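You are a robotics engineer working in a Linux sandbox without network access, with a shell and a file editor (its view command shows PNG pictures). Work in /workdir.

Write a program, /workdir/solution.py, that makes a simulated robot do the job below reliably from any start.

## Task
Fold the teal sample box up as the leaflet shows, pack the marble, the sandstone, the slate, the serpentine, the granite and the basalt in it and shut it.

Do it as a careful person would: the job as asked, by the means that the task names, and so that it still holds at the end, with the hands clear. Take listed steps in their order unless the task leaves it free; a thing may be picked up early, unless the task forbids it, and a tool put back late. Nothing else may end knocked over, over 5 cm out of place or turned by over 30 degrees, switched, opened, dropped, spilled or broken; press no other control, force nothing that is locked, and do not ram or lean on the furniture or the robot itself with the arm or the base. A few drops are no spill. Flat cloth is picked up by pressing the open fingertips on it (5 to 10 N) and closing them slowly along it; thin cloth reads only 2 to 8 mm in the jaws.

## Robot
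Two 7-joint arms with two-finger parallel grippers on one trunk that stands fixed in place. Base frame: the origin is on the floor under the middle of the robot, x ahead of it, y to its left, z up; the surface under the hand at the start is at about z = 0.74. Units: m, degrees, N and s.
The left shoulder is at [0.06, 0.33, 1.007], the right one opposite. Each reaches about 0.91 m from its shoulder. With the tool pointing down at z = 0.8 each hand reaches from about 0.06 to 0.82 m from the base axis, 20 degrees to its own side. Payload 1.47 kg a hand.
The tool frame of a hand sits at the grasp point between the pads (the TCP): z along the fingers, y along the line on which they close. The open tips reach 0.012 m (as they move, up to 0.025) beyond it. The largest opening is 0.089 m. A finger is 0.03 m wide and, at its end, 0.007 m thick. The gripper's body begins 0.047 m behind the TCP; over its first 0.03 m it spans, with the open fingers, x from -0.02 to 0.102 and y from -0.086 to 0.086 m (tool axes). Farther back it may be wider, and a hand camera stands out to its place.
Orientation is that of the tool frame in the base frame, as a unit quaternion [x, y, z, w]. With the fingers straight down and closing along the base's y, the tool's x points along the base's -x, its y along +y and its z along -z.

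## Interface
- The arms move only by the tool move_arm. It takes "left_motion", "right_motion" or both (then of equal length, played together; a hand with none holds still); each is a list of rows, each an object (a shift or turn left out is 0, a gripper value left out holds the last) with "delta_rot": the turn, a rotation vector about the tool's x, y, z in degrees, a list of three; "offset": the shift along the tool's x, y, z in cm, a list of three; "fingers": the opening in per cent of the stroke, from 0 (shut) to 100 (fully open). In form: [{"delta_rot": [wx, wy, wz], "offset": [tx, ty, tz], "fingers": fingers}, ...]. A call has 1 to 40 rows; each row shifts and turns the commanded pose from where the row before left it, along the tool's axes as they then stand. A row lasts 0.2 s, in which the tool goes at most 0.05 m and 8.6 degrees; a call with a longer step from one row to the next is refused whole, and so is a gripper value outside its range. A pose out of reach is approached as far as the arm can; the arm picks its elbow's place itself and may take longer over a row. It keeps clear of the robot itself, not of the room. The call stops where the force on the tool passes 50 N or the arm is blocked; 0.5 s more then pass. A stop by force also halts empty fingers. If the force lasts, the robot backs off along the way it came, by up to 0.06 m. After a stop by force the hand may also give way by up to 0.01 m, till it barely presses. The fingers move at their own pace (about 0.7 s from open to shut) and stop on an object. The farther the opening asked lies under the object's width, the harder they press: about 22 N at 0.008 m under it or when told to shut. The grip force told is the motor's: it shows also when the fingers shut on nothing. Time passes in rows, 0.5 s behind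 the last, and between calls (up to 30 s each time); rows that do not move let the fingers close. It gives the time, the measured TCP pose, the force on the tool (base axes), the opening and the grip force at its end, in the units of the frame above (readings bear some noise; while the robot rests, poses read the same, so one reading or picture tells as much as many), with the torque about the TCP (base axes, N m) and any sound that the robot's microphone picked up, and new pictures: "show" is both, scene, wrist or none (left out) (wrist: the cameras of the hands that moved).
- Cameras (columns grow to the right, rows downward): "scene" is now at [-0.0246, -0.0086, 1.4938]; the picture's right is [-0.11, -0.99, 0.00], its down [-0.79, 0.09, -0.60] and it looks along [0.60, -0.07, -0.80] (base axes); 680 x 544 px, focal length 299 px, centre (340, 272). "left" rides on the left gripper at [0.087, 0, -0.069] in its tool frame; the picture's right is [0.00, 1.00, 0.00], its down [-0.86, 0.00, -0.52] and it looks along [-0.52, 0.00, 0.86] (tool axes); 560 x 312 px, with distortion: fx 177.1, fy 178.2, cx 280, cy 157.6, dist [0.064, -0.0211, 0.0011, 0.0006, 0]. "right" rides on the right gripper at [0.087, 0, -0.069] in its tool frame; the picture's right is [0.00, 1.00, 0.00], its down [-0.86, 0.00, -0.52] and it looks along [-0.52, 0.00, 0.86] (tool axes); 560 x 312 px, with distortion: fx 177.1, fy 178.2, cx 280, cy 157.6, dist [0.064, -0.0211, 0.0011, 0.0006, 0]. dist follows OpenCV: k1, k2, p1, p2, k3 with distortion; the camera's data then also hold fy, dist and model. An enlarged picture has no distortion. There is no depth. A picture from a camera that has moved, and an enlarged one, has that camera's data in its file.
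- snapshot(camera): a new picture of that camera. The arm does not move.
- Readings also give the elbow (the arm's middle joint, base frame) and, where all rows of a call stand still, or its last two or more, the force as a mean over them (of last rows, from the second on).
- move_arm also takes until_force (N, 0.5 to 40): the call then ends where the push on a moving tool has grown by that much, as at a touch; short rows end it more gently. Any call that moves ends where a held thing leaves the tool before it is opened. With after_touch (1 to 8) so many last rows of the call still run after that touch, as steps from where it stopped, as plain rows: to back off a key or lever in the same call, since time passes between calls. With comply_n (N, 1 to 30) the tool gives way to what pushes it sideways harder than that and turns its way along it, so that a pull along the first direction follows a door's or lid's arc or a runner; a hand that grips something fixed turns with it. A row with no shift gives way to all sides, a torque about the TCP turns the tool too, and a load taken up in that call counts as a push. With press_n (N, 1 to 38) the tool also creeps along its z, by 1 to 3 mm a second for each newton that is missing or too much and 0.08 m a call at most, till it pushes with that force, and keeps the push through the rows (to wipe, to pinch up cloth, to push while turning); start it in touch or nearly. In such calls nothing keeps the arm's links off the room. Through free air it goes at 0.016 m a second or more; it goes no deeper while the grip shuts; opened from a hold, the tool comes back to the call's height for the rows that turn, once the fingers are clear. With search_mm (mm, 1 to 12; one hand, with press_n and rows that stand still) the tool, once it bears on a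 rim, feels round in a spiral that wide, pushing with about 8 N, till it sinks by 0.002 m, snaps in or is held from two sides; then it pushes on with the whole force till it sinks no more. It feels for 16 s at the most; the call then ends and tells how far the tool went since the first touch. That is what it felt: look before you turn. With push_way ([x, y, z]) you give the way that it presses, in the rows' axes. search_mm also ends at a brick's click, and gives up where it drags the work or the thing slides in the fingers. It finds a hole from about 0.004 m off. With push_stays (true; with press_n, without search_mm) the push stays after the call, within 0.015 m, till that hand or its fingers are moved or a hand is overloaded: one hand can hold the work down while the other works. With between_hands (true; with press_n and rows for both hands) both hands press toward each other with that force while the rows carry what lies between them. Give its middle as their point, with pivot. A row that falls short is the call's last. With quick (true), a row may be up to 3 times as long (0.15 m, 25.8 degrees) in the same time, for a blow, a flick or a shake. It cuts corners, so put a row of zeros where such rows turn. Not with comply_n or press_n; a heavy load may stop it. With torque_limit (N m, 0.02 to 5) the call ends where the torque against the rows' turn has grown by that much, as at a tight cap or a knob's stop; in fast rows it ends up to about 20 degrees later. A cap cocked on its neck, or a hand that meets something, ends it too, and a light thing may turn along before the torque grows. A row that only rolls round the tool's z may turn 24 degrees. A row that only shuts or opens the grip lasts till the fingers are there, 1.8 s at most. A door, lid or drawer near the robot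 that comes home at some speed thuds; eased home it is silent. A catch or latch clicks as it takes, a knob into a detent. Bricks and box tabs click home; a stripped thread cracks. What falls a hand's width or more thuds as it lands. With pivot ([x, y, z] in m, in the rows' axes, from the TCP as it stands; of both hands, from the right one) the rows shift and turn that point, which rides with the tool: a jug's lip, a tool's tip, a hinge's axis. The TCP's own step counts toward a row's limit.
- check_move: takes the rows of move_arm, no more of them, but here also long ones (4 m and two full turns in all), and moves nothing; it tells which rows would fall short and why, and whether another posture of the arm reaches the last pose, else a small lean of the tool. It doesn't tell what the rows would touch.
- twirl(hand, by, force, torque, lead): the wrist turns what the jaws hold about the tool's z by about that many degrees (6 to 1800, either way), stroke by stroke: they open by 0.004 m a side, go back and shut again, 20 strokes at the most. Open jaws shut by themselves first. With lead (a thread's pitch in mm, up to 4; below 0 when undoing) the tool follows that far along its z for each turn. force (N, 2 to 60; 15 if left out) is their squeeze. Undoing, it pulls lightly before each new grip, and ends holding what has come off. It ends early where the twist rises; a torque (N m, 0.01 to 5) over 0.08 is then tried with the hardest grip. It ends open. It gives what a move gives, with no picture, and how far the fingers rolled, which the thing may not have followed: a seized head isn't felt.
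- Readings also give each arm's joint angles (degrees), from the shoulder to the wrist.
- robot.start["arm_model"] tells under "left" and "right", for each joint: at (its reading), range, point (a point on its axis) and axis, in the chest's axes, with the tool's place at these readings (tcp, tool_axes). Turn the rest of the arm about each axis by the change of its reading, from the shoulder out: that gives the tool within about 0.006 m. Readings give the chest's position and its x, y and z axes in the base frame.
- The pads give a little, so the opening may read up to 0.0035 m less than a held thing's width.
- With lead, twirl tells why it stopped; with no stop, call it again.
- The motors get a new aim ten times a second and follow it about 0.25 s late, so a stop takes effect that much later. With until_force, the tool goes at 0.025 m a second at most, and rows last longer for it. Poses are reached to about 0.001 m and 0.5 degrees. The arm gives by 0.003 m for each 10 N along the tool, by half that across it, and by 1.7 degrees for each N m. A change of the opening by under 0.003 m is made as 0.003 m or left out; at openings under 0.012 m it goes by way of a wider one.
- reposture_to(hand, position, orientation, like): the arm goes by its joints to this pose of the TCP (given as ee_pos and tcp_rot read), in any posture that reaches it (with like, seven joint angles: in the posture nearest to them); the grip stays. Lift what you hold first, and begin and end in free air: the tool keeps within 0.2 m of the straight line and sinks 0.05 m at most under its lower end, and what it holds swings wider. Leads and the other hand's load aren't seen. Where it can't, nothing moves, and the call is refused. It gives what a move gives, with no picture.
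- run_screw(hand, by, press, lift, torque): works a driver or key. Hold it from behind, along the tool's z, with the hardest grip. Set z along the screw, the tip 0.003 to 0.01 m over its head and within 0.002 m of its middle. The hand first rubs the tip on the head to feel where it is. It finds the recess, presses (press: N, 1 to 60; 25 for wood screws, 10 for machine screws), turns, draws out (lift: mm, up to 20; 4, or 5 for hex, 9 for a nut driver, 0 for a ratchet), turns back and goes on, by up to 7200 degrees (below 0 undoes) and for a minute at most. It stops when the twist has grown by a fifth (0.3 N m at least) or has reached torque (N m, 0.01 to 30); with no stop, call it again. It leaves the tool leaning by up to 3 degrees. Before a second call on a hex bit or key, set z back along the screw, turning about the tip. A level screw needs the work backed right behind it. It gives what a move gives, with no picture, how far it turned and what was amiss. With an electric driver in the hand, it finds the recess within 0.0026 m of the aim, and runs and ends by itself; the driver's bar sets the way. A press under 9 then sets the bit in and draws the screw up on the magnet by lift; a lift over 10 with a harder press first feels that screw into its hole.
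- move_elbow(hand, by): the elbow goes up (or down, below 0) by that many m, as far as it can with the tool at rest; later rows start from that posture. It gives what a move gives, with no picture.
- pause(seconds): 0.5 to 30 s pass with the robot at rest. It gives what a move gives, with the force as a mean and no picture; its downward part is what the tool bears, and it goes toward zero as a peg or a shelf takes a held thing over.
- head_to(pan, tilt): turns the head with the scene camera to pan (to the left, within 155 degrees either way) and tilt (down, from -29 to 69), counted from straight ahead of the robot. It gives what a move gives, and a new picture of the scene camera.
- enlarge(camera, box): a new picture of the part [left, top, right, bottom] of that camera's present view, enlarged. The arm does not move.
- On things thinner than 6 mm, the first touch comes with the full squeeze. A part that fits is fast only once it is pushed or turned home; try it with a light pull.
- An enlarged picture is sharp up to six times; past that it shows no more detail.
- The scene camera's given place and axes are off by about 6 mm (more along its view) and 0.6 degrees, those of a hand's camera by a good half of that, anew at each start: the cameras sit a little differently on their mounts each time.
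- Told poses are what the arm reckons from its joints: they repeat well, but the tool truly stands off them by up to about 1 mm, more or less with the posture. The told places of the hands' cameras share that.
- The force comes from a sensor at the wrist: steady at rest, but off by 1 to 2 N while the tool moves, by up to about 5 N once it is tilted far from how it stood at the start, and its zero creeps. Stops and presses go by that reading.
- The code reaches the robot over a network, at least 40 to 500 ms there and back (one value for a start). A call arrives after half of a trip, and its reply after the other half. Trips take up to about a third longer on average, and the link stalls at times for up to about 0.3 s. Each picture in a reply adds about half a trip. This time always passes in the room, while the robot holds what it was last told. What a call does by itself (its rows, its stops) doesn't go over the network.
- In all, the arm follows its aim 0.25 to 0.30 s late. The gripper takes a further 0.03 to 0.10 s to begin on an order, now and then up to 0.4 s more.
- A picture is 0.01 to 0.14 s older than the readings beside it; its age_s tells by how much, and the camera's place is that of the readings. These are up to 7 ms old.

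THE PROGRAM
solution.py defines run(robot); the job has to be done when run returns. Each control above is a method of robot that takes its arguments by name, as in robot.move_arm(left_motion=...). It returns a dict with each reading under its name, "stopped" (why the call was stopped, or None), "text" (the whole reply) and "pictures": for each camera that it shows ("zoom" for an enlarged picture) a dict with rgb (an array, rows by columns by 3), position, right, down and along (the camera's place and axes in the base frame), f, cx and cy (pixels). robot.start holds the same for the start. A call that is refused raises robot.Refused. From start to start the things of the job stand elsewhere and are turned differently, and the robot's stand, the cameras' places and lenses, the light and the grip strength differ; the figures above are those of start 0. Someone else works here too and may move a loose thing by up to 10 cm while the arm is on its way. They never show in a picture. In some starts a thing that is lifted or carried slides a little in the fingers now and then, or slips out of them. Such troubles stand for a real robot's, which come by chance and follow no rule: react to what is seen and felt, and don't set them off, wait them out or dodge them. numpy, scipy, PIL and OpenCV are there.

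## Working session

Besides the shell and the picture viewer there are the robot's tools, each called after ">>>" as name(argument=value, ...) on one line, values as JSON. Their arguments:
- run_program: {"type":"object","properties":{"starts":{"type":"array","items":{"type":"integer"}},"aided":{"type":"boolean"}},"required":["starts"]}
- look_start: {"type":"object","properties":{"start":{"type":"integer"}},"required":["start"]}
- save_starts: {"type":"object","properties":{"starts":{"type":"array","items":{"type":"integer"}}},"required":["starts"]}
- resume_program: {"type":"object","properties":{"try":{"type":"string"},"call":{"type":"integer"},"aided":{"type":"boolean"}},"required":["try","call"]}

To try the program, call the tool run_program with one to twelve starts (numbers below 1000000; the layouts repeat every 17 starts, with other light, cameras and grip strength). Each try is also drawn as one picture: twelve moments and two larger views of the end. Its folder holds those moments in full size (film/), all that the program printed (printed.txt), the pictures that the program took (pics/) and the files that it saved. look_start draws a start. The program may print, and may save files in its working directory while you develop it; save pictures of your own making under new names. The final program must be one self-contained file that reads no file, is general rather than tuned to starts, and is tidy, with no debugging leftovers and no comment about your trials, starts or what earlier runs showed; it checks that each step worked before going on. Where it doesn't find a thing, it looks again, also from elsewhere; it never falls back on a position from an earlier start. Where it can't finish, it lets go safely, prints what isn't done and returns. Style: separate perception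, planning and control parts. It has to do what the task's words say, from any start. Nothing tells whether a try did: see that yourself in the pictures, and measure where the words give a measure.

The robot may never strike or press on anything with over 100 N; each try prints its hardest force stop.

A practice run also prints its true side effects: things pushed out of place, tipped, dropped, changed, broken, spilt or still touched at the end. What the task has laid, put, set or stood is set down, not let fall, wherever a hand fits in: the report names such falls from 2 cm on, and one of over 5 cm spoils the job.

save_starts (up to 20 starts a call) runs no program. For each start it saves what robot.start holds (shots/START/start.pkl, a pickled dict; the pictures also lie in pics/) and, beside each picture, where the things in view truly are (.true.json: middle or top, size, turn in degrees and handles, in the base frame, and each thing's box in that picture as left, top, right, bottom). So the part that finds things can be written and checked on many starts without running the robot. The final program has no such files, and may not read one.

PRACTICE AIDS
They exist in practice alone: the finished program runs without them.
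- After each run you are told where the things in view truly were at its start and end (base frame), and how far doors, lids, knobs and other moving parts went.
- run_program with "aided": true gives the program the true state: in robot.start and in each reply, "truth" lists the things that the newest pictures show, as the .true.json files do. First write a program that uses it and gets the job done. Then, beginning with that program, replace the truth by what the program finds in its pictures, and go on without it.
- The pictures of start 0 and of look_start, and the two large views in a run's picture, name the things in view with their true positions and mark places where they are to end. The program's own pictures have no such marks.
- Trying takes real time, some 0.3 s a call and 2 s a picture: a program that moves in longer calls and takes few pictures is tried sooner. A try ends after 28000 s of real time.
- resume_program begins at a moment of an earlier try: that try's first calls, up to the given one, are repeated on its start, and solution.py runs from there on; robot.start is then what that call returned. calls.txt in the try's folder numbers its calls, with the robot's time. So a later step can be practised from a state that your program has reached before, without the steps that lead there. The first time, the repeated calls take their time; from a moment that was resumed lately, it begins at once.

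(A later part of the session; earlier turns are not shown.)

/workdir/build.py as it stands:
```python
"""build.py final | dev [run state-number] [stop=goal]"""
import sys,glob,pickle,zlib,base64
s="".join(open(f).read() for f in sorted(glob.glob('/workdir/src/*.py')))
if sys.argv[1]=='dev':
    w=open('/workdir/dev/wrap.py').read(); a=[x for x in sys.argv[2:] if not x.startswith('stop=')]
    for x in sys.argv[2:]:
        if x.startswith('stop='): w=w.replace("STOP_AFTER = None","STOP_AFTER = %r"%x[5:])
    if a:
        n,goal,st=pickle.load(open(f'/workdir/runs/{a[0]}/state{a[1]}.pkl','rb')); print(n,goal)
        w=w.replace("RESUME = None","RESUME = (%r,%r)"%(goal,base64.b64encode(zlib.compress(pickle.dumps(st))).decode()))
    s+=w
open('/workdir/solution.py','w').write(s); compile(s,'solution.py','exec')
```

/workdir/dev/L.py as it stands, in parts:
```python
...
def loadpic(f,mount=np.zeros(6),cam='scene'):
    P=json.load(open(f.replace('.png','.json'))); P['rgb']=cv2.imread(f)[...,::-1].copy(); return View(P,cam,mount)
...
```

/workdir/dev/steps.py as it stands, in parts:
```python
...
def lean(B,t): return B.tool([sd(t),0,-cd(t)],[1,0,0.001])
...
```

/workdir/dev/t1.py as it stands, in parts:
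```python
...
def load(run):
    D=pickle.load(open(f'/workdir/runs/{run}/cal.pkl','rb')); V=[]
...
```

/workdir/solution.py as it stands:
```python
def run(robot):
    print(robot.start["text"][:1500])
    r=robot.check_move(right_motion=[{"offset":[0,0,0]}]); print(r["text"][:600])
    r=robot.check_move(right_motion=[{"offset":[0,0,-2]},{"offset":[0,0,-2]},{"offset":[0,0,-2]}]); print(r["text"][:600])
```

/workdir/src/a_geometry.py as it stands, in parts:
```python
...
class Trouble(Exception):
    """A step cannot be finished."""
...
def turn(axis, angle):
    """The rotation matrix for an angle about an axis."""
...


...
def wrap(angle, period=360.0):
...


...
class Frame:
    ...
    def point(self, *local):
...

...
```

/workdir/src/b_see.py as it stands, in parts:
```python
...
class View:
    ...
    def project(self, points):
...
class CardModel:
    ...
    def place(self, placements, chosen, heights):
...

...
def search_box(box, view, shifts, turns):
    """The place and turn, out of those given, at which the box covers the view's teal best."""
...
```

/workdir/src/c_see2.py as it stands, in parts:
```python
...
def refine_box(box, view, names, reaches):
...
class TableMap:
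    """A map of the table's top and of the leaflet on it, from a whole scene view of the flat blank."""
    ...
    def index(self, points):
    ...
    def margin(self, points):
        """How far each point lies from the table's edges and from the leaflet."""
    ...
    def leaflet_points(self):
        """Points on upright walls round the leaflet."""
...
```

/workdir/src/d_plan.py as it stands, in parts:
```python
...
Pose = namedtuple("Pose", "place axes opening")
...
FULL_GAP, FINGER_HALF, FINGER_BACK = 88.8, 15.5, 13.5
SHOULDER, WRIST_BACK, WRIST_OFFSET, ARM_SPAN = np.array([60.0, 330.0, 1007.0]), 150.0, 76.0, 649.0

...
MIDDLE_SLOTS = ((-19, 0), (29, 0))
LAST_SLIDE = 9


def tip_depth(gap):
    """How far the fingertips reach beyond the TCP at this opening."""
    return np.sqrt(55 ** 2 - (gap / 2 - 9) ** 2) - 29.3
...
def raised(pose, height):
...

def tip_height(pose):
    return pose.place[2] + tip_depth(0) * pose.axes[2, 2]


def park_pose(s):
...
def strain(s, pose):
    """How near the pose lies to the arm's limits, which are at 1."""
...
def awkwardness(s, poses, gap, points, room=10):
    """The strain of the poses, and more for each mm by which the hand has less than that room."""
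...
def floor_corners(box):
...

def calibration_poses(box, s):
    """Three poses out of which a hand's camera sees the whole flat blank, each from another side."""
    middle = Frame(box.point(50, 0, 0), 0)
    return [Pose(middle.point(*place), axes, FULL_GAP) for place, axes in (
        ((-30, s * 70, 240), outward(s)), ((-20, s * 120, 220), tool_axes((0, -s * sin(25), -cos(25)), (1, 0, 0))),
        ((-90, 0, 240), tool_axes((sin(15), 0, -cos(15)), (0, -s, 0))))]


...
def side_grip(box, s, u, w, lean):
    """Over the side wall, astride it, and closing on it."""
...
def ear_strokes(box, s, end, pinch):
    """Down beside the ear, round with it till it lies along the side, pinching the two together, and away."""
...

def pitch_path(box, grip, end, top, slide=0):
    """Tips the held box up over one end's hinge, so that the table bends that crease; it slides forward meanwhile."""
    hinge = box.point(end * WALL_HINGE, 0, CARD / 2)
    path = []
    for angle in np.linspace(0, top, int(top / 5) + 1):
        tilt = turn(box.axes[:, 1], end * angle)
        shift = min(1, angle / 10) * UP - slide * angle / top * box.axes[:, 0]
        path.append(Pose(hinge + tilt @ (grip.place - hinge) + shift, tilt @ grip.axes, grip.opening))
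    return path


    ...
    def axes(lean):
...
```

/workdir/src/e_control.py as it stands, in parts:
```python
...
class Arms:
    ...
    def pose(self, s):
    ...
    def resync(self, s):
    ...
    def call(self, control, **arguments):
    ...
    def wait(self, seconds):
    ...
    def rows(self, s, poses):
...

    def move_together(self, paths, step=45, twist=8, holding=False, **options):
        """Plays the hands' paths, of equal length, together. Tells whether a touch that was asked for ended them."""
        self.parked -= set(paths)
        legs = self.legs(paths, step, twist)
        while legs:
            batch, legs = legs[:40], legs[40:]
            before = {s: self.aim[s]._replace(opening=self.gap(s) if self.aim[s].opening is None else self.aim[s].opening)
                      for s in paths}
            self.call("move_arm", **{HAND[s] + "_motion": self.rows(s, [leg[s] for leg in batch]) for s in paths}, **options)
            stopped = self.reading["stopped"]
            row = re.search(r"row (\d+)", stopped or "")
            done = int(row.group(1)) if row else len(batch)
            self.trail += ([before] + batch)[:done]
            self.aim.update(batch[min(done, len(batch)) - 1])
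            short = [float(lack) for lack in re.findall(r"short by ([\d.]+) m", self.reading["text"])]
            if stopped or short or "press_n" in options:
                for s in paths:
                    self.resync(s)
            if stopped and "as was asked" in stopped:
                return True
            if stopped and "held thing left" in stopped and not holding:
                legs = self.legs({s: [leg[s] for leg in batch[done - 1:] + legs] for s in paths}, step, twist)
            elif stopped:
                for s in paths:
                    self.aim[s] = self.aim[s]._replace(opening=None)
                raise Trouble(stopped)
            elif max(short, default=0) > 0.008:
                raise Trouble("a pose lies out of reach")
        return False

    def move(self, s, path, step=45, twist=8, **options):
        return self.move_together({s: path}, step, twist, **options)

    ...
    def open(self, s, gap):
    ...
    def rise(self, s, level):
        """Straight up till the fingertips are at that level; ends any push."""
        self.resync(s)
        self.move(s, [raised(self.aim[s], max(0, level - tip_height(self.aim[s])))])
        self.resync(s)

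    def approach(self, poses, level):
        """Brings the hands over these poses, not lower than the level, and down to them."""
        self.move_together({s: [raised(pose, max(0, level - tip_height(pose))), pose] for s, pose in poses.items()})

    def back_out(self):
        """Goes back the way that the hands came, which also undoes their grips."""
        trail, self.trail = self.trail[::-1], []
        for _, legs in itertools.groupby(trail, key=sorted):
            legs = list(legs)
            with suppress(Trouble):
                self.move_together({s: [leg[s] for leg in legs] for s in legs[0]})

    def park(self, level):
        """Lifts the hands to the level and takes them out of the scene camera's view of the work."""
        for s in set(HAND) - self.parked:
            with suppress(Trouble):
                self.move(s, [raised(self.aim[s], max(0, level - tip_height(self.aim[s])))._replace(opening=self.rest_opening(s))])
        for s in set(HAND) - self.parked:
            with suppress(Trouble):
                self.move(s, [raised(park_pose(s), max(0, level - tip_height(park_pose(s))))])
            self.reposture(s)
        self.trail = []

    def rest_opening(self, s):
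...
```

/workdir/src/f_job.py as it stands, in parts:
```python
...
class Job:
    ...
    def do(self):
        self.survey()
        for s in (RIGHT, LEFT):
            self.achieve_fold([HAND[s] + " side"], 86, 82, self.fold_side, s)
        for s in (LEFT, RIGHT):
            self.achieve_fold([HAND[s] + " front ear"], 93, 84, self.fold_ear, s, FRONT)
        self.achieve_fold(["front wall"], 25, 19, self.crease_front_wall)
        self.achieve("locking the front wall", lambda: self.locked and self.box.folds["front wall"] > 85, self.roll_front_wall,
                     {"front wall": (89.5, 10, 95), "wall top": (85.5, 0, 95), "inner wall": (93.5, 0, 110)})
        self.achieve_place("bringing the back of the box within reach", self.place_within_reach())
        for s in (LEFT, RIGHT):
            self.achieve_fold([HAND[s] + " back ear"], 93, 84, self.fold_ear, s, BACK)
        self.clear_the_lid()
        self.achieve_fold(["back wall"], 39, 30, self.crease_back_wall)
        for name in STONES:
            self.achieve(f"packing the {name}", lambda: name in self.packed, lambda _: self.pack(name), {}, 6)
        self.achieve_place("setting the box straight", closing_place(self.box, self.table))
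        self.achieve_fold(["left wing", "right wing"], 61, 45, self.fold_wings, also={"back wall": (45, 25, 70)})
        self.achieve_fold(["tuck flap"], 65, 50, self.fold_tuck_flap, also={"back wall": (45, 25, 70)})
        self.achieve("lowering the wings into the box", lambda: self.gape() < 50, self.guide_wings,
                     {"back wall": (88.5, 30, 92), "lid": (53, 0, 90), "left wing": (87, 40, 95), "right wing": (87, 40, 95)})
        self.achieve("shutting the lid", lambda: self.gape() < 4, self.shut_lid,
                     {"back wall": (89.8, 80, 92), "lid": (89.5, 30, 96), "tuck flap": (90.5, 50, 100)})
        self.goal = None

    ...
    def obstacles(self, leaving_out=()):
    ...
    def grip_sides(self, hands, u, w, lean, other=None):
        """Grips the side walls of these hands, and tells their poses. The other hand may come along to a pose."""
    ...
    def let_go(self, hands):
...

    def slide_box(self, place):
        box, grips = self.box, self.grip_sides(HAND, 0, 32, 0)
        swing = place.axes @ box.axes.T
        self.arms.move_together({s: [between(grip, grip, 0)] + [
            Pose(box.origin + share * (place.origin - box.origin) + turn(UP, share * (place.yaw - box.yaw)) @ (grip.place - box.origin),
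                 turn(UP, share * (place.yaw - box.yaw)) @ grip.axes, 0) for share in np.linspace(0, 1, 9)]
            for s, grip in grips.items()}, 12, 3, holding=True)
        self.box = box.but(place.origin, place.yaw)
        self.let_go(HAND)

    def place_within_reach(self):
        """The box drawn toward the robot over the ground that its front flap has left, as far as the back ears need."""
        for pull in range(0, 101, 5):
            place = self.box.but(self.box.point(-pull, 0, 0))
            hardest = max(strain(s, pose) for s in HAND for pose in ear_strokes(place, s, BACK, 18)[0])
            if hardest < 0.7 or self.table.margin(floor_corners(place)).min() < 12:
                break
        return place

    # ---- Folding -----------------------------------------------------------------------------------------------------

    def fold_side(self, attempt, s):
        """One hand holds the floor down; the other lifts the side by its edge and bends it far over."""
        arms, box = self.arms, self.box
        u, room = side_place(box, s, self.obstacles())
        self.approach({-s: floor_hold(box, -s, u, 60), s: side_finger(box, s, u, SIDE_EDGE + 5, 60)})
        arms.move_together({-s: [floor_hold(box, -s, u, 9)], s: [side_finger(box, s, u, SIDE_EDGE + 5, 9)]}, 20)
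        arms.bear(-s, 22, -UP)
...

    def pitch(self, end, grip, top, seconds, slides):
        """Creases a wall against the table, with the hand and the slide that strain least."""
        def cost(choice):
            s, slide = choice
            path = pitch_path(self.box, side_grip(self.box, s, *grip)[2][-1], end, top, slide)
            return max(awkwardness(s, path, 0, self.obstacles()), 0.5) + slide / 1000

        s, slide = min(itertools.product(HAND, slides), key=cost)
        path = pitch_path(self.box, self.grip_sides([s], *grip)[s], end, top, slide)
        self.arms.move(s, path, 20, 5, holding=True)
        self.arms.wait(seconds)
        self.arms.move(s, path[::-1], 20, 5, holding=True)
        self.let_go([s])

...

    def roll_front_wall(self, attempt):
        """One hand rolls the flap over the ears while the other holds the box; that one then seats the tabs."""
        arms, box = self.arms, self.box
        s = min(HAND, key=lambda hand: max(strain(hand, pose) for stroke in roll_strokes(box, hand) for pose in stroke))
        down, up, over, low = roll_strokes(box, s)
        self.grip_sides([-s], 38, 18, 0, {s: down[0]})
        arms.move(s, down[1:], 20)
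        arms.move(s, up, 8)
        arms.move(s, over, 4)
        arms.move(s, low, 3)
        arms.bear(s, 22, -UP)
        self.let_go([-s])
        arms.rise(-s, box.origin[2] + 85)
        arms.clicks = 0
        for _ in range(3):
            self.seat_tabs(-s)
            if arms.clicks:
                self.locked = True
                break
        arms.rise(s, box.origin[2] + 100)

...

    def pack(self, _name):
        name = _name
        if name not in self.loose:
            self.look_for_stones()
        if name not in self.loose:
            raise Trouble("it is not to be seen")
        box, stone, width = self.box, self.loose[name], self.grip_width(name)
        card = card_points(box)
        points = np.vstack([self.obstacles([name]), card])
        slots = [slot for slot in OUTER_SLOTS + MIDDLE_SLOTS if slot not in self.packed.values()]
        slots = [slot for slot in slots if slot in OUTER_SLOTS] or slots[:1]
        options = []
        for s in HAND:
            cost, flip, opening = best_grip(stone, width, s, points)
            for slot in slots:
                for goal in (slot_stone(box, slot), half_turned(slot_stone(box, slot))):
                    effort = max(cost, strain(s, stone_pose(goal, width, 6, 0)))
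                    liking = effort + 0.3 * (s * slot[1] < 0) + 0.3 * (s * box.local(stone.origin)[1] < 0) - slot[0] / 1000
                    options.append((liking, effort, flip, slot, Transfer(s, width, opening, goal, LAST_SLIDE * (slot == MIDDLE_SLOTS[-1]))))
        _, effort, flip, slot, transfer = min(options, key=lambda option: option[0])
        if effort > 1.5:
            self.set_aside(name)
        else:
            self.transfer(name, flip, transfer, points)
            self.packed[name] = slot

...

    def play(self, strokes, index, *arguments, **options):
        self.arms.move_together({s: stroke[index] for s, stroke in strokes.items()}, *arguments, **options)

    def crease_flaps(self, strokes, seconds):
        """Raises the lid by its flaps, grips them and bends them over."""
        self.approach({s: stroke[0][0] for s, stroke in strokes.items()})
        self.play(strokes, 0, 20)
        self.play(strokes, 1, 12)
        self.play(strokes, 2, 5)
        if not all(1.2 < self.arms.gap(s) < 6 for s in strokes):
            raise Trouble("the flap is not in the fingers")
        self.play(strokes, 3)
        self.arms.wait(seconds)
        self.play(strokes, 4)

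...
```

```bash
cd /workdir && sed -n '/^def run/,$p' runs/037_start0/solution.py | head -30; cut -c1-220 runs/037_start0/printed.txt | head -30; cat dev/lay.py | head -5; python3 dev/lay.py 2>&1 | cut -c1-220 | head -20
```

```text
def run(robot):
    g=setup(robot)
    try: main(g)
    except Bad:
        p=(g.pose("left")[0]+g.pose("right")[0])/2; print(angles(g.zoom(p,90,"bad")))
class Kin:
    def __init__(s,start,h,model=None):
        m=(model or start["arm_model"])[h]
        C=np.array(start["chest axes"]).T; c=np.array(start["chest position"])
        s.q0=np.radians(m["at"]); s.lim=np.radians(m["range"])
        s.pt=np.array(m["point"])@C.T+c; s.ax=np.array(m["axis"])@C.T; s.ax/=np.linalg.norm(s.ax,axis=1)[:,None]
        s.tcp=C@np.array(m["tcp"])+c; s.R0=Rot.from_matrix(C@np.array(m["tool_axes"]).T).as_matrix()
        s.K=np.array([[[0,-a[2],a[1]],[a[2],0,-a[0]],[-a[1],a[0],0]] for a in s.ax]); s.K2=s.K@s.K
    def fk(s,q):
        R=np.eye(3); t=np.zeros(3); P=np.zeros((7,3)); A=np.zeros((7,3)); d=q-s.q0
        Rs=np.eye(3)+np.sin(d)[:,None,None]*s.K+(1-np.cos(d))[:,None,None]*s.K2
        for i in range(7):
            P[i]=R@s.pt[i]+t; A[i]=R@s.ax[i]
            R=R@Rs[i]; t=P[i]-R@s.pt[i]
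        return R@s.tcp+t,R@s.R0,P,A
    def ik(s,p,R,q,it=60,margin=0.05,pull=None):
        R=R.as_matrix() if hasattr(R,"as_matrix") else R
        q=np.array(q,float); lo=s.lim[:,0]+margin; hi=s.lim[:,1]-margin
        for k in range(it):
            x,M,P,A=s.fk(q)
            e=np.r_[p-x,0.3*cv2.Rodrigues(R@M.T)[0].ravel()]
            if np.linalg.norm(e)<2e-4 and (pull is None or k>12): return q,True
            J=np.vstack([np.cross(A,x-P).T,0.3*A.T])
            Ji=J.T@np.linalg.inv(J@J.T+1e-4*np.eye(6))
            dq=Ji@e
[4] grip | l [ 29.7 112.   36. ] F=[-1.9  2.4  0.3] g=3.2
[11] ear90 | r [  80.5 -100.5    7.3] F=[ 1.  -0.3 -0.3] g=54.0
[12] ear135 | r [ 41.6 -99.4   6.6] F=[ 0.6 -0.4  0. ] g=31.9
[13] pinch | r [  33.9 -105.7    8. ] F=[ 2.3 -2.9 -0.2] g=17.3
   T: Lside=90.1 Lbear=94.5 Rbear=93.7 Rside=89.3 inner=93.6 top=85.6 fwall=89.5 bwall=-0.0 box=[0.539, -0.093, 0.742] -83.0 tilt 0
[18] moved | l [ 29.  112.6  36.1] F=[0.2 1.2 1.8] g=2.9
   T: Lside=90.0 Lbear=94.5 inner=93.6 top=85.6 fwall=89.5 bwall=-0.0 Lwing=0.4 Rbear=93.6 box=[0.45, -0.103, 0.742] -83.0 tilt 0
[20] pitched | l [102.  112.1  39.4] F=[-0.7  1.   2.1] g=2.9
   T: Lside=90.1 Lbear=93.2 Lwing=0.7 bwall=90.6 top=85.6 inner=93.6 fwall=89.5 lid=3.1 box=[0.517, -0.095, 0.812] -84.0 tilt 94
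[22] back | l [ 27.9 112.   38. ] F=[0.6 0.2 3. ] g=2.9
   T: Lside=89.7 Lbear=93.0 top=85.6 inner=93.6 fwall=89.5 bwall=38.5 Lwing=0.7 Rwing=0.2 box=[0.451, -0.103, 0.742] -83.0 tilt 0
   T: Lside=89.7 Lbear=93.0 top=85.6 inner=93.6 fwall=89.5 bwall=38.5 Lwing=0.7 lid=-0.1 box=[0.45, -0.07, 0.742] -90.0 tilt 0
   T: Lside=89.7 Lbear=93.0 top=85.6 Lwing=0.7 inner=93.6 fwall=89.5 bwall=38.5 Rwing=0.2 box=[0.45, -0.07, 0.741] -90.0 tilt 0
import json,numpy as np,pickle
def truth(k):
    T={}
    for c in ('left','right','scene'):
        t=json.load(open(f'/workdir/shots/{k}/pics/000_{c}.true.json'))
 0 0.53 -0.09  +6 | ma(18,247) sa(25,-287) sl(147,-206) se(56,379) gr(-64,236) ba(-114,-189) le?
 1 0.53 +0.16 -18 | ma(136,236) sa(-28,-291) sl(60,-273) se(-127,192) gr(4,309) ba(211,-339) le?
 2 0.51 +0.03  +5 | ma(-2,345) sa(71,-232) sl(-109,-257) se(92,268) gr(-83,207) ba(-167,-339) le?
 3 0.55 -0.02 +10 | ma(32,225) sa(-28,-262) sl(-144,-331) se(110,359) gr(182,201) ba(-38,-367) le?
 4 0.52 +0.13 +26 | ma(60,228) sa(-170,-202) sl(-112,-301) se(314,147) gr(81,302) ba(-31,-361) le?
 5 0.58 -0.03  +5 | ma(79,397) sa(84,-249) sl(-82,-240) se(155,245) gr(3,219) ba(-58,-330) le?
 6 0.50 +0.06 -22 | ma(55,360) sa(213,-185) sl(126,-215) se(117,281) gr(-22,270) ba(-28,-253) le?
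 7 0.48 -0.01 +23 | ma(40,308) sa(202,-233) sl(-176,-311) se(161,398) gr(205,191) ba(13,-208) le?
 8 0.59 +0.04 +25 | ma(26,317) sa(-115,-368) sl(-12,-256) se(219,235) gr(107,230) ba(3,-391) le?
 9 0.50 +0.03 -14 | ma(-188,220) sa(34,-230) sl(150,-203) se(37,239) gr(-12,320) ba(280,-207) le?
10 0.57 -0.01  -3 | ma(-132,227) sa(68,-239) sl(-91,-375) se(113,203) gr(32,299) ba(-58,-240) le?
11 0.54 -0.06 -29 | ma(-204,234) sa(41,-262) sl(-64,-243) se(-121,193) gr(-247,330) ba(147,-194) le?
12 0.59 +0.07 -25 | ma(-271,236) sa(136,-198) sl(248,-157) se(-44,286) gr(-148,246) ba(68,-314) le?
13 0.52 +0.06  +6 | ma(-62,277) sa(283,-267) sl(-11,-263) se(149,340) gr(63,297) ba(101,-220) le?
14 0.48 -0.04  +9 | ma(70,372) sa(-104,-249) sl(118,-235) se(118,246) gr(-28,256) ba(-178,-184) le?
15 0.58 -0.01 -26 | ma(-183,298) sa(198,-233) sl(-39,-259) se(-148,228) gr(-320,305) ba(70,-221) le?
16 0.44 -0.01  +0 | ma(-48,279) sa(271,-211) sl(184,-333) se(218,208) gr(68,241) ba(77,-354) le?
['granite', 'marble', 'slate', 'sandstone', 'serpentine', 'basalt']
dict_keys(['stopped', 'text', 't', 'left_ee_pos', 'left_tcp_rot', 'left_contact_force', 'left_ft_torque', 'left_finger_gap', 'left_gripper_force', 'left_joint angles', 'left_elbow', 'right_ee_pos', 'right_tcp_rot', 'righ
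```

```bash
cd /workdir && python3 - <<'E'
def sub(p,a,b,n=1):
    s=open(p).read(); assert s.count(a)>=1,(p,a); open(p,'w').write(s.replace(a,b) if n==0 else s.replace(a,b,n))
D,E_,F='src/d_plan.py','src/e_control.py','src/f_job.py'
sub(D,"150.0, 76.0, 649.0","247.0, 76.0, 641.0")
sub(D,'''def pitch_path(box, grip, end, top, slide=0):
    """Tips the held box up over one end's hinge, so that the table bends that crease; it slides forward meanwhile."""
    hinge = box.point(end * WALL_HINGE, 0, CARD / 2)
    path = []
    for angle in np.linspace(0, top, int(top / 5) + 1):
        tilt = turn(box.axes[:, 1], end * angle)
        shift = min(1, angle / 10) * UP - slide * angle / top * box.axes[:, 0]
        path.append(Pose(hinge + tilt @ (grip.place - hinge) + shift, tilt @ grip.axes, grip.opening))
    return path
''','''def pitch_path(box, s, end, top):
    """Tips the box, held by a side, up over one end's hinge, so that the table bends that crease."""
    hinge, grip = box.point(end * WALL_HINGE, 0, CARD / 2), side_grip(box, s, *PITCH_GRIP[end])[2][-1]
    path = []
    for angle in np.linspace(0, top, int(top / 5) + 1):
        tilt = turn(box.axes[:, 1], end * angle)
        path.append(Pose(hinge + tilt @ (grip.place - hinge) + min(1, angle / 10) * UP, tilt @ grip.axes, grip.opening))
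    return path


def path_strain(s, path):
    return max(strain(s, pose) for pose in path)


def place_within_reach(box, table):
    """The box drawn toward the robot, over the ground that its front flap has left, as far as its back needs."""
    def cost(place):
        ears = max(path_strain(s, ear_strokes(place, s, BACK, 18)[0]) for s in HAND)
        pitch = min(path_strain(s, pitch_path(place, s, BACK, 95)) for s in HAND)
        return max(ears, pitch, 0.6)

    places = [box.but(box.point(-pull, 0, 0)) for pull in range(15, 131, 5)]
    return min([box] + [place for place in places if table.margin(floor_corners(place)).min() > 12], key=cost)
''')
sub(D,"LAST_SLIDE = 9\n","LAST_SLIDE = 9\n\n# Where a side is held to tip the box over either end: u, w and the hand's lean.\nPITCH_GRIP = {FRONT: (0, 18, -20), BACK: (30, 36, 55)}\n")
s=open(F).read()
a=s.index("    def place_within_reach(self):"); b=s.index("    # ---- Folding ---")
s=s[:a]+s[b:]
a=s.index("    def pitch(self"); b=s.index("    def roll_front_wall")
s=s[:a]+'''    def pitch(self, end, top, seconds):
        """Creases a wall against the table, with the hand that does it most easily and as far as that reaches."""
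        points = self.obstacles()
        s = min(HAND, key=lambda hand: awkwardness(hand, pitch_path(self.box, hand, end, top), 0, points))
        path = list(itertools.takewhile(lambda pose: strain(s, pose) < 0.97, pitch_path(self.box, s, end, top)))
        self.grip_sides([s], *PITCH_GRIP[end])
        self.arms.move(s, path, 20, 5, holding=True)
        self.arms.wait(seconds)
        self.arms.move(s, path[::-1], 20, 5, holding=True)
        self.let_go([s])

    def crease_front_wall(self, attempt):
        self.pitch(FRONT, 56 + 4 * attempt, 0.5 + attempt)

    def crease_back_wall(self, attempt):
        self.pitch(BACK, 95, 3 + 2 * attempt)

'''+s[b:]
s=s.replace("self.place_within_reach()","place_within_reach(self.box, self.table)")
a=s.index("    def slide_box"); b=s.index("    # ---- Folding ---")
s=s[:a]+'''    def slide_box(self, place):
        box, grips = self.box, self.grip_sides(HAND, 0, 32, 0)
        self.arms.move_together({s: slide_path(box, place, grip) for s, grip in grips.items()}, 12, 3, holding=True)
        self.box = box.but(place.origin, place.yaw)
        self.let_go(HAND)

'''+s[b:]
s=s.replace('''    def pack(self, _name):
        name = _name
''','''    def pack(self, name):
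''')
open(F,'w').write(s)
sub(D,'''def calibration_poses(''','''def slide_path(box, place, grip):
    """Takes a hand that holds the box along with it to another place."""
    path = []
    for share in np.linspace(0, 1, 9):
        swing = turn(UP, share * (place.yaw - box.yaw))
        middle = box.origin + share * (place.origin - box.origin)
        path.append(Pose(middle + swing @ (grip.place - box.origin), swing @ grip.axes, grip.opening))
    return path


def calibration_poses(''')
s=open(E_).read()
a=s.index("    def move_together"); b=s.index("    def move(self")
s=s[:a]+'''    def play(self, legs, **options):
        """Plays legs in one call. Tells how many of them ran, why it stopped, and by how many mm a pose fell short."""
        before = {s: self.aim[s]._replace(opening=self.rest_opening(s)) for s in legs[0]}
        motions = {HAND[s] + "_motion": self.rows(s, [leg[s] for leg in legs]) for s in before}
        self.call("move_arm", **motions, **options)
        stopped = self.reading["stopped"] or ""
        missed = re.findall(r"row (\\d+):[^)]*short by ([\\d.]+) m", self.reading["text"])
        done = min([len(legs)] + [int(row) for row in re.findall(r"row (\\d+)", stopped)[:1] + [row for row, _ in missed]])
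        self.trail += ([before] + legs)[:done]
        self.aim.update(legs[done - 1])
        if stopped or missed or "press_n" in options:
            for s in before:
                self.resync(s)
        return done, stopped, max((1000 * float(lack) + 0.1 for _, lack in missed), default=0)

    def move_together(self, paths, step=45, twist=8, holding=False, slack=8, **options):
        """Plays the hands' paths, of equal length, together. Tells whether a touch that was asked for ended them."""
        self.parked -= set(paths)
        legs, hitches = self.legs(paths, step, twist), 0
        while legs:
            done, stopped, short = self.play(legs[:40], **options)
            if "as was asked" in stopped:
                return True
            if stopped and (holding or "held thing left" not in stopped):
                for s in paths:
                    self.aim[s] = self.aim[s]._replace(opening=None)
                raise Trouble(stopped)
            hitches += bool(stopped or short)
            if short > slack or hitches > 12:
                raise Trouble("a pose lies out of reach")
            rest = legs[done - bool(stopped):]
            legs = self.legs({s: [leg[s] for leg in rest] for s in paths}, step, twist)
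        return False

'''+s[b:]
s=s.replace("self.move_together({s: [leg[s] for leg in legs] for s in legs[0]})","self.move_together({s: [leg[s] for leg in legs] for s in legs[0]}, slack=np.inf)")
s=s.replace("""self.move(s, [raised(self.aim[s], max(0, level - tip_height(self.aim[s])))._replace(opening=self.rest_opening(s))])""",
"""self.move(s, [lifted(self.aim[s], level)._replace(opening=self.rest_opening(s))], slack=np.inf)""")
s=s.replace("raised(park_pose(s), max(0, level - tip_height(park_pose(s))))])","lifted(park_pose(s), level)], slack=np.inf)")
s=s.replace("raised(self.aim[s], max(0, level - tip_height(self.aim[s])))","lifted(self.aim[s], level)").replace("raised(pose, max(0, level - tip_height(pose)))","lifted(pose, level)")
open(E_,'w').write(s)
sub(D,'''def tip_height(pose):
    return pose.place[2] + tip_depth(0) * pose.axes[2, 2]
''','''def lifted(pose, level):
    """The pose raised till the fingertips are not under that level."""
    return raised(pose, max(0, level - pose.place[2] - tip_depth(0) * pose.axes[2, 2]))
''')
sub(F,"def play(self, strokes, index","def stroke(self, strokes, index"); sub(F,"self.play(strokes","self.stroke(strokes",0)
sub('dev/wrap.py',"'play',","'play','stroke',")
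E
grep -n tip_height src/*.py; python3 build.py dev 051_start0 148
```

```text
148 folding the left back ear
```

>>> resume_program(try="051_start0", call=148, aided=true)

```text
start 0: the program ran to its end; ended at 893 s after 260 calls; force stops 0; side effects: none; picture: runs/053_start0/film.png
truly, at the start (base frame, m): teal sample box middle [0.529, -0.088, 0.741], turned -84.0 degrees; marble middle [0.521, 0.16, 0.75], turned -40.0 degrees; teal sample box inside top [0.531, -0.088, 0.743], turned -84.0 degrees; sandstone middle [0.584, -0.371, 0.75], turned -15.0 degrees; slate middle [0.697, -0.277, 0.75], turned 101.0 degrees; serpentine middle [0.545, 0.295, 0.75], turned 49.0 degrees; granite middle [0.441, 0.14, 0.75], turned 69.0 degrees; basalt middle [0.435, -0.288, 0.75], turned -105.0 degrees; teal sample box left front ear middle [0.422, 0.038, 0.741], turned to -0.0 degrees (shut 90.0, open 0.0); teal sample box left side middle [0.514, 0.048, 0.741], turned to 0.0 degrees (shut 90.0, open 0.0); teal sample box right side middle [0.545, -0.224, 0.741], turned to 0.0 degrees (shut 90.0, open 0.0); teal sample box right back ear middle [0.636, -0.214, 0.741], turned to 0.0 degrees (shut 90.0, open 0.0); teal sample box right front ear middle [0.453, -0.234, 0.741], turned to -0.0 degrees (shut 90.0, open 0.0); teal sample box left back ear middle [0.605, 0.059, 0.741], turned to 0.0 degrees (shut 90.0, open 0.0); teal sample box front wall middle [0.438, -0.098, 0.741], turned to -0.0 degrees (shut 90.0, open 0.0); teal sample box wall top middle [0.409, -0.102, 0.741], turned to -0.0 degrees (shut 90.0, open 0.0)
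truly, at the end (base frame, m): teal sample box middle [0.477, -0.09, 0.741], turned -91.0 degrees; marble middle [0.506, -0.027, 0.753], turned -90.0 degrees; teal sample box inside top [0.478, -0.09, 0.743], turned -91.0 degrees; sandstone middle [0.502, -0.153, 0.753], turned -90.0 degrees; slate middle [0.454, -0.152, 0.753], turned 90.0 degrees; serpentine middle [0.456, -0.027, 0.753], turned 89.0 degrees; granite middle [0.45, -0.089, 0.753], turned -91.0 degrees; basalt middle [0.508, -0.092, 0.753], turned -91.0 degrees; teal sample box right side middle [0.476, -0.202, 0.767], turned to 90.3 degrees (shut 90.0, open 0.0); teal sample box right front ear middle [0.412, -0.172, 0.767], turned to 89.6 degrees (shut 90.0, open 0.0); teal sample box right lid wing middle [0.617, -0.208, 0.831], turned to 60.4 degrees (shut 90.0, open 0.0); teal sample box right back ear middle [0.538, -0.174, 0.767], turned to 91.4 degrees (shut 90.0, open 0.0); teal sample box wall top middle [0.413, -0.09, 0.793], turned to 81.6 degrees (shut 90.0, open 0.0); teal sample box front wall middle [0.41, -0.089, 0.767], turned to 89.5 degrees (shut 90.0, open 0.0); teal sample box inner wall middle [0.417, -0.09, 0.768], turned to 97.5 degrees (shut 90.0, open 0.0)
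truly, parts that move: teal sample box left front ear turns from 90 (shut) to 0 (open) degrees: -0 at the start, -27.9 to 160.5 on the way, 89.6 at the end; teal sample box left side turns from 90 (shut) to 0 (open) degrees: 0 at the start, 0 to 146.5 on the way, 89.7 at the end; teal sample box right side turns from 90 (shut) to 0 (open) degrees: 0 at the start, 0 to 146.2 on the way, 90.3 at the end; teal sample box right back ear turns from 90 (shut) to 0 (open) degrees: 0 at the start, -27.7 to 161.7 on the way, 91.4 at the end; teal sample box right front ear turns from 90 (shut) to 0 (open) degrees: -0 at the start, -27.8 to 159.6 on the way, 89.6 at the end; teal sample box left back ear turns from 90 (shut) to 0 (open) degrees: 0 at the start, -27.9 to 158.9 on the way, 89.8 at the end; teal sample box front wall turns from 90 (shut) to 0 (open) degrees: -0 at the start, -0 to 91.1 on the way, 89.5 at the end; teal sample box wall top turns from 90 (shut) to 0 (open) degrees: -0 at the start, -0 to 97 on the way, 81.6 at the end
While lowering the wings into the box: a pose lies out of reach
While lowering the wings into the box: a pose lies out of reach
While lowering the wings into the box: a pose lies out of reach
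While lowering the wings into the box: a pose lies out of reach
Not done: lowering the wings into the box (4 tries failed). Not packed: none. The box is not shut.
```

```bash
cd /workdir && grep "LOOK\|==\|STONES\|CHECK\|##\|STOP" runs/053_start0/log.txt | cut -c1-270 | sed -n 8,75p
```

```text
[40] == setting the sandstone aside (59s)
[40] == setting the slate aside (59s)
[42] CHECK slat[ 1.3 -0. ]-1 [ 142.  -201.4    0. ]
[49] move transfer | r6 [ 135.4 -281.2    6.7] F[-0.1 -1.2  0.5] g55.6 STOP stopped in row 6 (right hand): the force on the tool changed by as much as was asked; the commanded pose now l
[53] CHECK slat[ 1. -0.]1 [ 135.2 -281.1    0. ]
[57] LOOK (538.1,-89.6,739.5,5.3) sup0.84 err[1.1 0.4] 0.3 tilt0 fw=89 wt=84/81 iw=93 ls=87 lfe=92 lbe=95 rs=90 rfe=91/90 rbe=95
[57] == setting the serpentine aside (73s)
[57] == setting the granite aside (73s)
[57] == setting the basalt aside (73s)
[57] == folding the back wall (73s)
[69] LOOK (541.0,-90.0,739.5,5.4) sup0.84 err[1. 1.] 0.4 tilt0 fw=89 wt=84/81 iw=93 bw=29 ls=87 lfe=92 lbe=94 rs=90 rfe=91/90 rbe=94
[81] LOOK (543.2,-89.7,739.5,5.2) sup0.84 err[1.2 1.3] 0.2 tilt0 fw=88 wt=84/81 iw=93 bw=31 ls=87 lfe=92 lbe=94 rs=90 rfe=91/90 rbe=93
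[81] == packing the marble (113s)
[83] CHECK marb[-0.4  1. ]0 [  0.4 251.7   0. ]
[90] move transfer | l6 [27.3 63.6  9. ] F[-0.7  0.4  1.1] g55.2 STOP stopped in row 6 (left hand): the force on the tool changed by as much as was asked; the commanded pose now li
[94] CHECK marb[0.7 1.4]0 [27.7 66.9  3. ]
[98] LOOK (542.8,-86.4,739.5,5.3) sup0.84 err[0.8 0.6] 0.3 tilt0 fw=88 wt=84/81 iw=93 bw=31 ls=88 lfe=92 lbe=93 rs=90 rfe=91 rbe=93
[98] == packing the sandstone (130s)
[100] CHECK sand[1.6 1. ]-1 [  16.6 -286.4    0. ]
[107] move transfer | r6 [ 26.7 -62.9   9.8] F[ 0.1 -0.6  0.3] g55.2 STOP stopped in row 6 (right hand): the force on the tool changed by as much as was asked; the commanded pose now l
[111] CHECK sand[ 1.8 -0.1]-3 [ 26.2 -64.4   3. ]
[115] LOOK (543.1,-87.8,739.5,5.3) sup0.82 err[1.1 1.2] 0.3 tilt0 fw=89 wt=84/81 iw=93 bw=31 ls=88 lfe=92 lbe=93 rs=89 rfe=91/90 rbe=93
[115] == packing the slate (146s)
[117] CHECK slat[ 0.6 -0. ]0 [ 130.1 -282.4    0. ]
[124] move transfer | r6 [-23.4 -62.5   8.9] F[-0.3 -0.7  0.2] g54.8 STOP stopped in row 6 (right hand): the force on the tool changed by as much as was asked; the commanded pose now l
[128] CHECK slat[1.6 1. ]0 [-22.4 -63.4   3. ]
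[132] LOOK (542.9,-89.3,739.5,5.5) sup0.86 err[0.9 0.7] 0.5 tilt0 fw=89 wt=84/82 iw=93 bw=31 ls=89 lfe=92 lbe=93 rs=89 rfe=91/90 rbe=93
[132] == packing the serpentine (160s)
[134] CHECK serp[0.3 1. ]-0 [ 39.2 383.3   0. ]
[141] move transfer | l6 [-24.4  63.5   8.6] F[-0.4  0.5  0.4] g54.8 STOP stopped in row 6 (left hand): the force on the tool changed by as much as was asked; the commanded pose now li
[145] CHECK serp[1.7 2.2]-0 [-22.   66.9   3. ]
[149] LOOK (542.3,-86.7,739.5,5.2) sup0.85 err[1.3 1.3] 0.2 tilt0 fw=89 wt=84/82 iw=93 bw=31 ls=89 lfe=92 lbe=92 lw=-2 rs=89 rfe=91/90 rbe=93
[149] == packing the granite (174s)
[151] CHECK gran[-0.7 -0.3]-1 [-81.2 234.6   0. ]
[158] move transfer | l6 [-19.    0.5   9.2] F[-0.2  0.4  0.8] g40.0 STOP stopped in row 6 (left hand): the force on the tool changed by as much as was asked; the commanded pose now li
[162] CHECK gran[1.7 0.6]-8 [-17.7  -0.1   3. ]
[166] LOOK (541.8,-86.7,739.5,5.1) sup0.90 err[0.8 1.3] 0.1 tilt0 fw=89 wt=84/82 iw=93 bw=31 ls=90 lfe=92 lbe=91 lw=-2 rs=89 rfe=91/90 rbe=93
[166] == packing the basalt (193s)
[168] CHECK basa[0.6 1.3]1 [-123.6 -189.7    0. ]
[176] move transfer | r3 [30.5 -1.8  9.2] F[-0.6 -0.6  0.3] g40.0 STOP stopped in row 3 (right hand): the force on the tool changed by as much as was asked; the commanded pose now l
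[180] CHECK basa[0.6 1.9]0 [30.  -0.1  3. ]
[184] LOOK (541.8,-86.7,739.5,5.1) sup0.89 err[0.8 1.3] 0.1 tilt0 fw=88 wt=84/82 iw=93 bw=32 ls=90 lfe=92 lbe=91 lw=-2 rs=89 rfe=91/90 rbe=93
[184] == setting the box straight (207s)
[197] LOOK (480.4,-90.1,739.5,0.1) sup0.89 err[1.4 0.9] 0.1 tilt0 fw=88 wt=84/82 iw=93/98 bw=32 ls=90 lfe=92 lbe=92 lw=-2 rs=90 rfe=91/90 rbe=93/91
[197] == folding the left wing and the right wing (217s)
[212] LOOK (478.5,-89.3,739.5,-0.4) sup0.88 err[1.5 0.7] -0.4 tilt0 fw=88 wt=84/82 iw=93/98 bw=38 ls=90 lfe=92 lbe=92 lw=61 rs=90 rfe=91/90 rbe=93/91 rw=60
[212] == folding the tuck flap (236s)
[224] LOOK (478.2,-89.4,739.5,-0.5) sup0.89 err[1.2 0.6] 0.5 tilt0 fw=89 wt=84/82 iw=93/98 bw=43 tf=66 ls=90 lfe=92 lbe=91 lw=61 rs=90 rfe=91/90 rbe=93/91 rw=60
[224] == lowering the wings into the box (254s)
[225] move approach | l14 [207.1 120.3 196. ] F[-0.2  0.1  0.5] g69.6 | r14 [ 211.9 -112.7  195.4] F[-0.4 -1.   0. ] g69.1 ## left hand out of reach, approached as far as the arm can: row 13 (row 13: the arm is stretched; short by 0.008 m and 0.0 degrees)
[233] LOOK (478.2,-89.5,739.5,-0.5) sup0.90 err[1.2 0.5] 0.5 tilt0 fw=89 wt=84/82 iw=93/98 bw=43 tf=66 ls=90 lfe=92 lbe=92 lw=61 rs=90 rfe=91/90 rbe=93/91 rw=60
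[234] move approach | l14 [206.9 118.2 194.9] F[0.4 0.6 0.6] g69.1 | r14 [ 211.5 -112.5  195.8] F[-0.2 -1.   0.1] g69.1 ## left hand out of reach, approached as far as the arm can: row 13 (row 13: the arm is stretched; short by 0.008 m and 0.0 degrees)
[242] LOOK (478.2,-89.4,739.5,-0.5) sup0.90 err[1.2 0.6] 0.5 tilt0 fw=89 wt=84/82 iw=93/98 bw=43 tf=66 ls=90 lfe=92 lbe=92 lw=61 rs=90 rfe=91/90 rbe=93/91 rw=60
[243] move approach | l14 [207.3 119.  196. ] F[0.1 0.  0.4] g69.1 | r14 [ 211.8 -112.6  195.3] F[-0.6 -0.8  0.2] g69.1 ## left hand out of reach, approached as far as the arm can: row 13 (row 13: the arm is stretched; short by 0.008 m and 0.0 degrees)
[251] LOOK (478.1,-89.4,739.5,-0.5) sup0.90 err[1.1 0.6] 0.5 tilt0 fw=89 wt=84/82 iw=93/98 bw=43 tf=66 ls=90 lfe=92 lbe=91 lw=61 rs=90 rfe=91/90 rbe=93/91 rw=60
[252] move approach | l14 [206.4 119.3 196.5] F[-0.3  0.1  0.6] g69.1 | r14 [ 211.8 -112.9  196. ] F[-0.6 -0.7  0. ] g69.6 ## left hand out of reach, approached as far as the arm can: row 13 (row 13: the arm is stretched; short by 0.008 m and 0.0 degrees)
[260] LOOK (478.1,-89.4,739.5,-0.5) sup0.90 err[1.1 0.6] 0.5 tilt0 fw=89 wt=84/82 iw=93/98 bw=43 tf=66 ls=90 lfe=92 lbe=92 lw=61 rs=90 rfe=91/90 rbe=93/91 rw=60
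```

```bash
cd /workdir && cat dev/t4.py | head -30; ls runs | grep 046; cat > dev/t8.py <<'E'
exec(open("/workdir/dev/L.py").read())
out={}
for k in range(17):
    v=loadpic(f'/workdir/shots/{k}/pics/000_scene.png')
    T=json.load(open(f'/workdir/shots/{k}/pics/000_scene.true.json')); T=T.get('things',T) if isinstance(T,dict) else T
    names=[t['name'] for t in T if 'teal' not in t['name'] and t['name'] not in STONES]
    g=search_box(Box((530,0,740),0),v,np.arange(-270,271,10.),np.arange(-60,61,4.)); g=refine_box(g,v,[],(6,3,2))
    t=TableMap(v,g); c=t.cells[t.leaflet>0]; r=t.cells[t.room>0]
    print(k,g.origin[:2].round(),round(g.yaw),'leaf',c.min(0) if len(c) else None,'front',r[np.abs(r[:,1]-g.origin[1])<100][:,0].min(),names)
E
python3 dev/t8.py
```

```text
exec(open('/workdir/dev/t1.py').read().split('if __name__')[0])
sys.path.insert(0,'/workdir/dev'); from lay import truth
ims=[];tiles=[]
for k in (0,1,4,8,12,16):
    d=f'/workdir/runs/046_start{k}/pics/'; v0=loadpic(d+'004_scene.png'); Z=[loadpic(d+f'00{i}_zoom.png') for i in (5,6,7)]
    b=search_box(Box([520,0,740],0),v0,np.arange(-200,201,10.),np.arange(-40,41,4.)); b=refine_box(b,Z[0],[],(14,8,4,2))
    T=TableMap(v0,b); im=sample(v0.rgb,v0.project(T.at_height(740))).astype(np.uint8)[...,::-1].copy(); im[(T.room>0)&(T.room<7)]=(0,0,255)
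    tr=truth(k); off=b.origin-np.array(tr['teal sample box']['centre'])*1000; t=time.time()
    for v in Z[1:]:
        for st,sc,col,pp in spot_stones(v,T,b):
            n=min(STONES,key=lambda n:np.linalg.norm(np.array(tr[n]['centre'])*1000+off-st.origin) if n in tr else 1e9)
            e=(st.origin-off-np.array(tr[n]['centre'])*1000)[:2]; print(n[:3],round(sc,2),round(float(np.linalg.norm(e))),end=' | ')
            cv2.circle(im,tuple(int(x) for x in T.index(st.origin)[::-1]),9,(255,0,0))
            if k in(0,12):
                g=np.mgrid[-35:35:.25,-35:35:.25].transpose(1,2,0); tiles.append(sample(v.rgb,v.project(st.origin+np.dstack([g[...,1],-g[...,0],np.full(g.shape[:2],20)])@st.axes.T)).astype(np.uint8)[...,::-1].copy())
                cv2.rectangle(tiles[-1],(30,60),(250,220),(0,0,255)); cv2.rectangle(tiles[-1],(140-96,100-29),(140+96,100+29),(255,0,0))
    print('t',round(time.time()-t,1)); ims.append(cv2.resize(im[::-1,::-1],None,fx=1.6,fy=1.6))
tiles=(tiles+[tiles[0]*0]*12)[:12]
cv2.imwrite('/workdir/v/a.png',np.vstack([np.hstack(ims[:3]),np.hstack(ims[3:])]))
046_start0
046_start1
046_start12
046_start16
046_start4
046_start8
0 [529. -95.] 6 leaf [832. 388.] front 320.0 []
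1 [511. 159.] -17 leaf None front 300.0 []
2 [505.  30.] 6 leaf [764. 188.] front 320.0 []
3 [548. -22.] 10 leaf [848. 368.] front 368.0 []
4 [529. 126.] 26 leaf [808. 312.] front 376.0 []
5 [569. -32.] 5 leaf [800. 148.] front 412.0 []
6 [503.  57.] -22 leaf [780. 244.] front 324.0 []
7 [483.  -1.] 23 leaf [764. 216.] front 276.0 []
8 [581.  41.] 26 leaf [852. 212.] front 416.0 []
9 [503.  37.] -15 leaf [752. 528.] front 272.0 []
10 [573. -12.] -3 leaf [796. 112.] front 368.0 []
11 [537. -67.] -29 leaf [652. 148.] front 264.0 []
12 [596.  72.] -26 leaf [828. 268.] front 376.0 []
13 [508.  61.] 6 leaf [812. 232.] front 364.0 []
14 [488. -46.] 10 leaf [752. 144.] front 276.0 []
15 [576.  -3.] -26 leaf [708. 160.] front 320.0 []
16 [435.  -6.] 0 leaf [716. 112.] front 260.0 []
```

```bash
cd /workdir && cat > dev/t8.py <<'E'
exec(open("/workdir/dev/L.py").read())
ims=[]
for k in (0,1,4,8,12,16):
    d=f'/workdir/runs/046_start{k}/pics/'; v=loadpic(d+'004_scene.png')
    g=search_box(Box((530,0,740),0),v,np.arange(-270,271,10.),np.arange(-60,61,4.)); g=refine_box(g,v,[],(6,3,2))
    t=TableMap(v,g); c=t.cells[t.leaflet>0]; r=t.cells[t.room>0]
    print(k,g.origin[:2].round(),round(g.yaw),'leaf',c.min(0) if len(c) else None,'front',r[np.abs(r[:,1]-g.origin[1])<100][:,0].min())
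    pickle.dump(t.__dict__,open(f'/workdir/dev/table{k}.pkl','wb'))
    im=cv2.resize(v.rgb.astype(np.uint8)[...,::-1],None,fx=3,fy=3,interpolation=cv2.INTER_CUBIC)
    for p in v.project(t.leaflet_points()[::15]): cv2.circle(im,tuple((p*3+1).astype(int)),2,(0,0,255),-1)
    ims.append(im[350:850,400:1150])
cv2.imwrite('/workdir/v/a.png',np.vstack([np.hstack([ims[0],ims[5]]),np.hstack([ims[1],ims[4]])]))
E
python3 dev/t8.py
```

```text
0 [529. -94.] 6 leaf [784.  68.] front 320.0
1 [511. 159.] -17 leaf [748. 276.] front 300.0
4 [529. 126.] 26 leaf [804. 312.] front 376.0
8 [582.  41.] 25 leaf [852. 212.] front 416.0
12 [596.  72.] -26 leaf [812. 264.] front 376.0
16 [435.  -6.] 0 leaf [716. 112.] front 260.0
```

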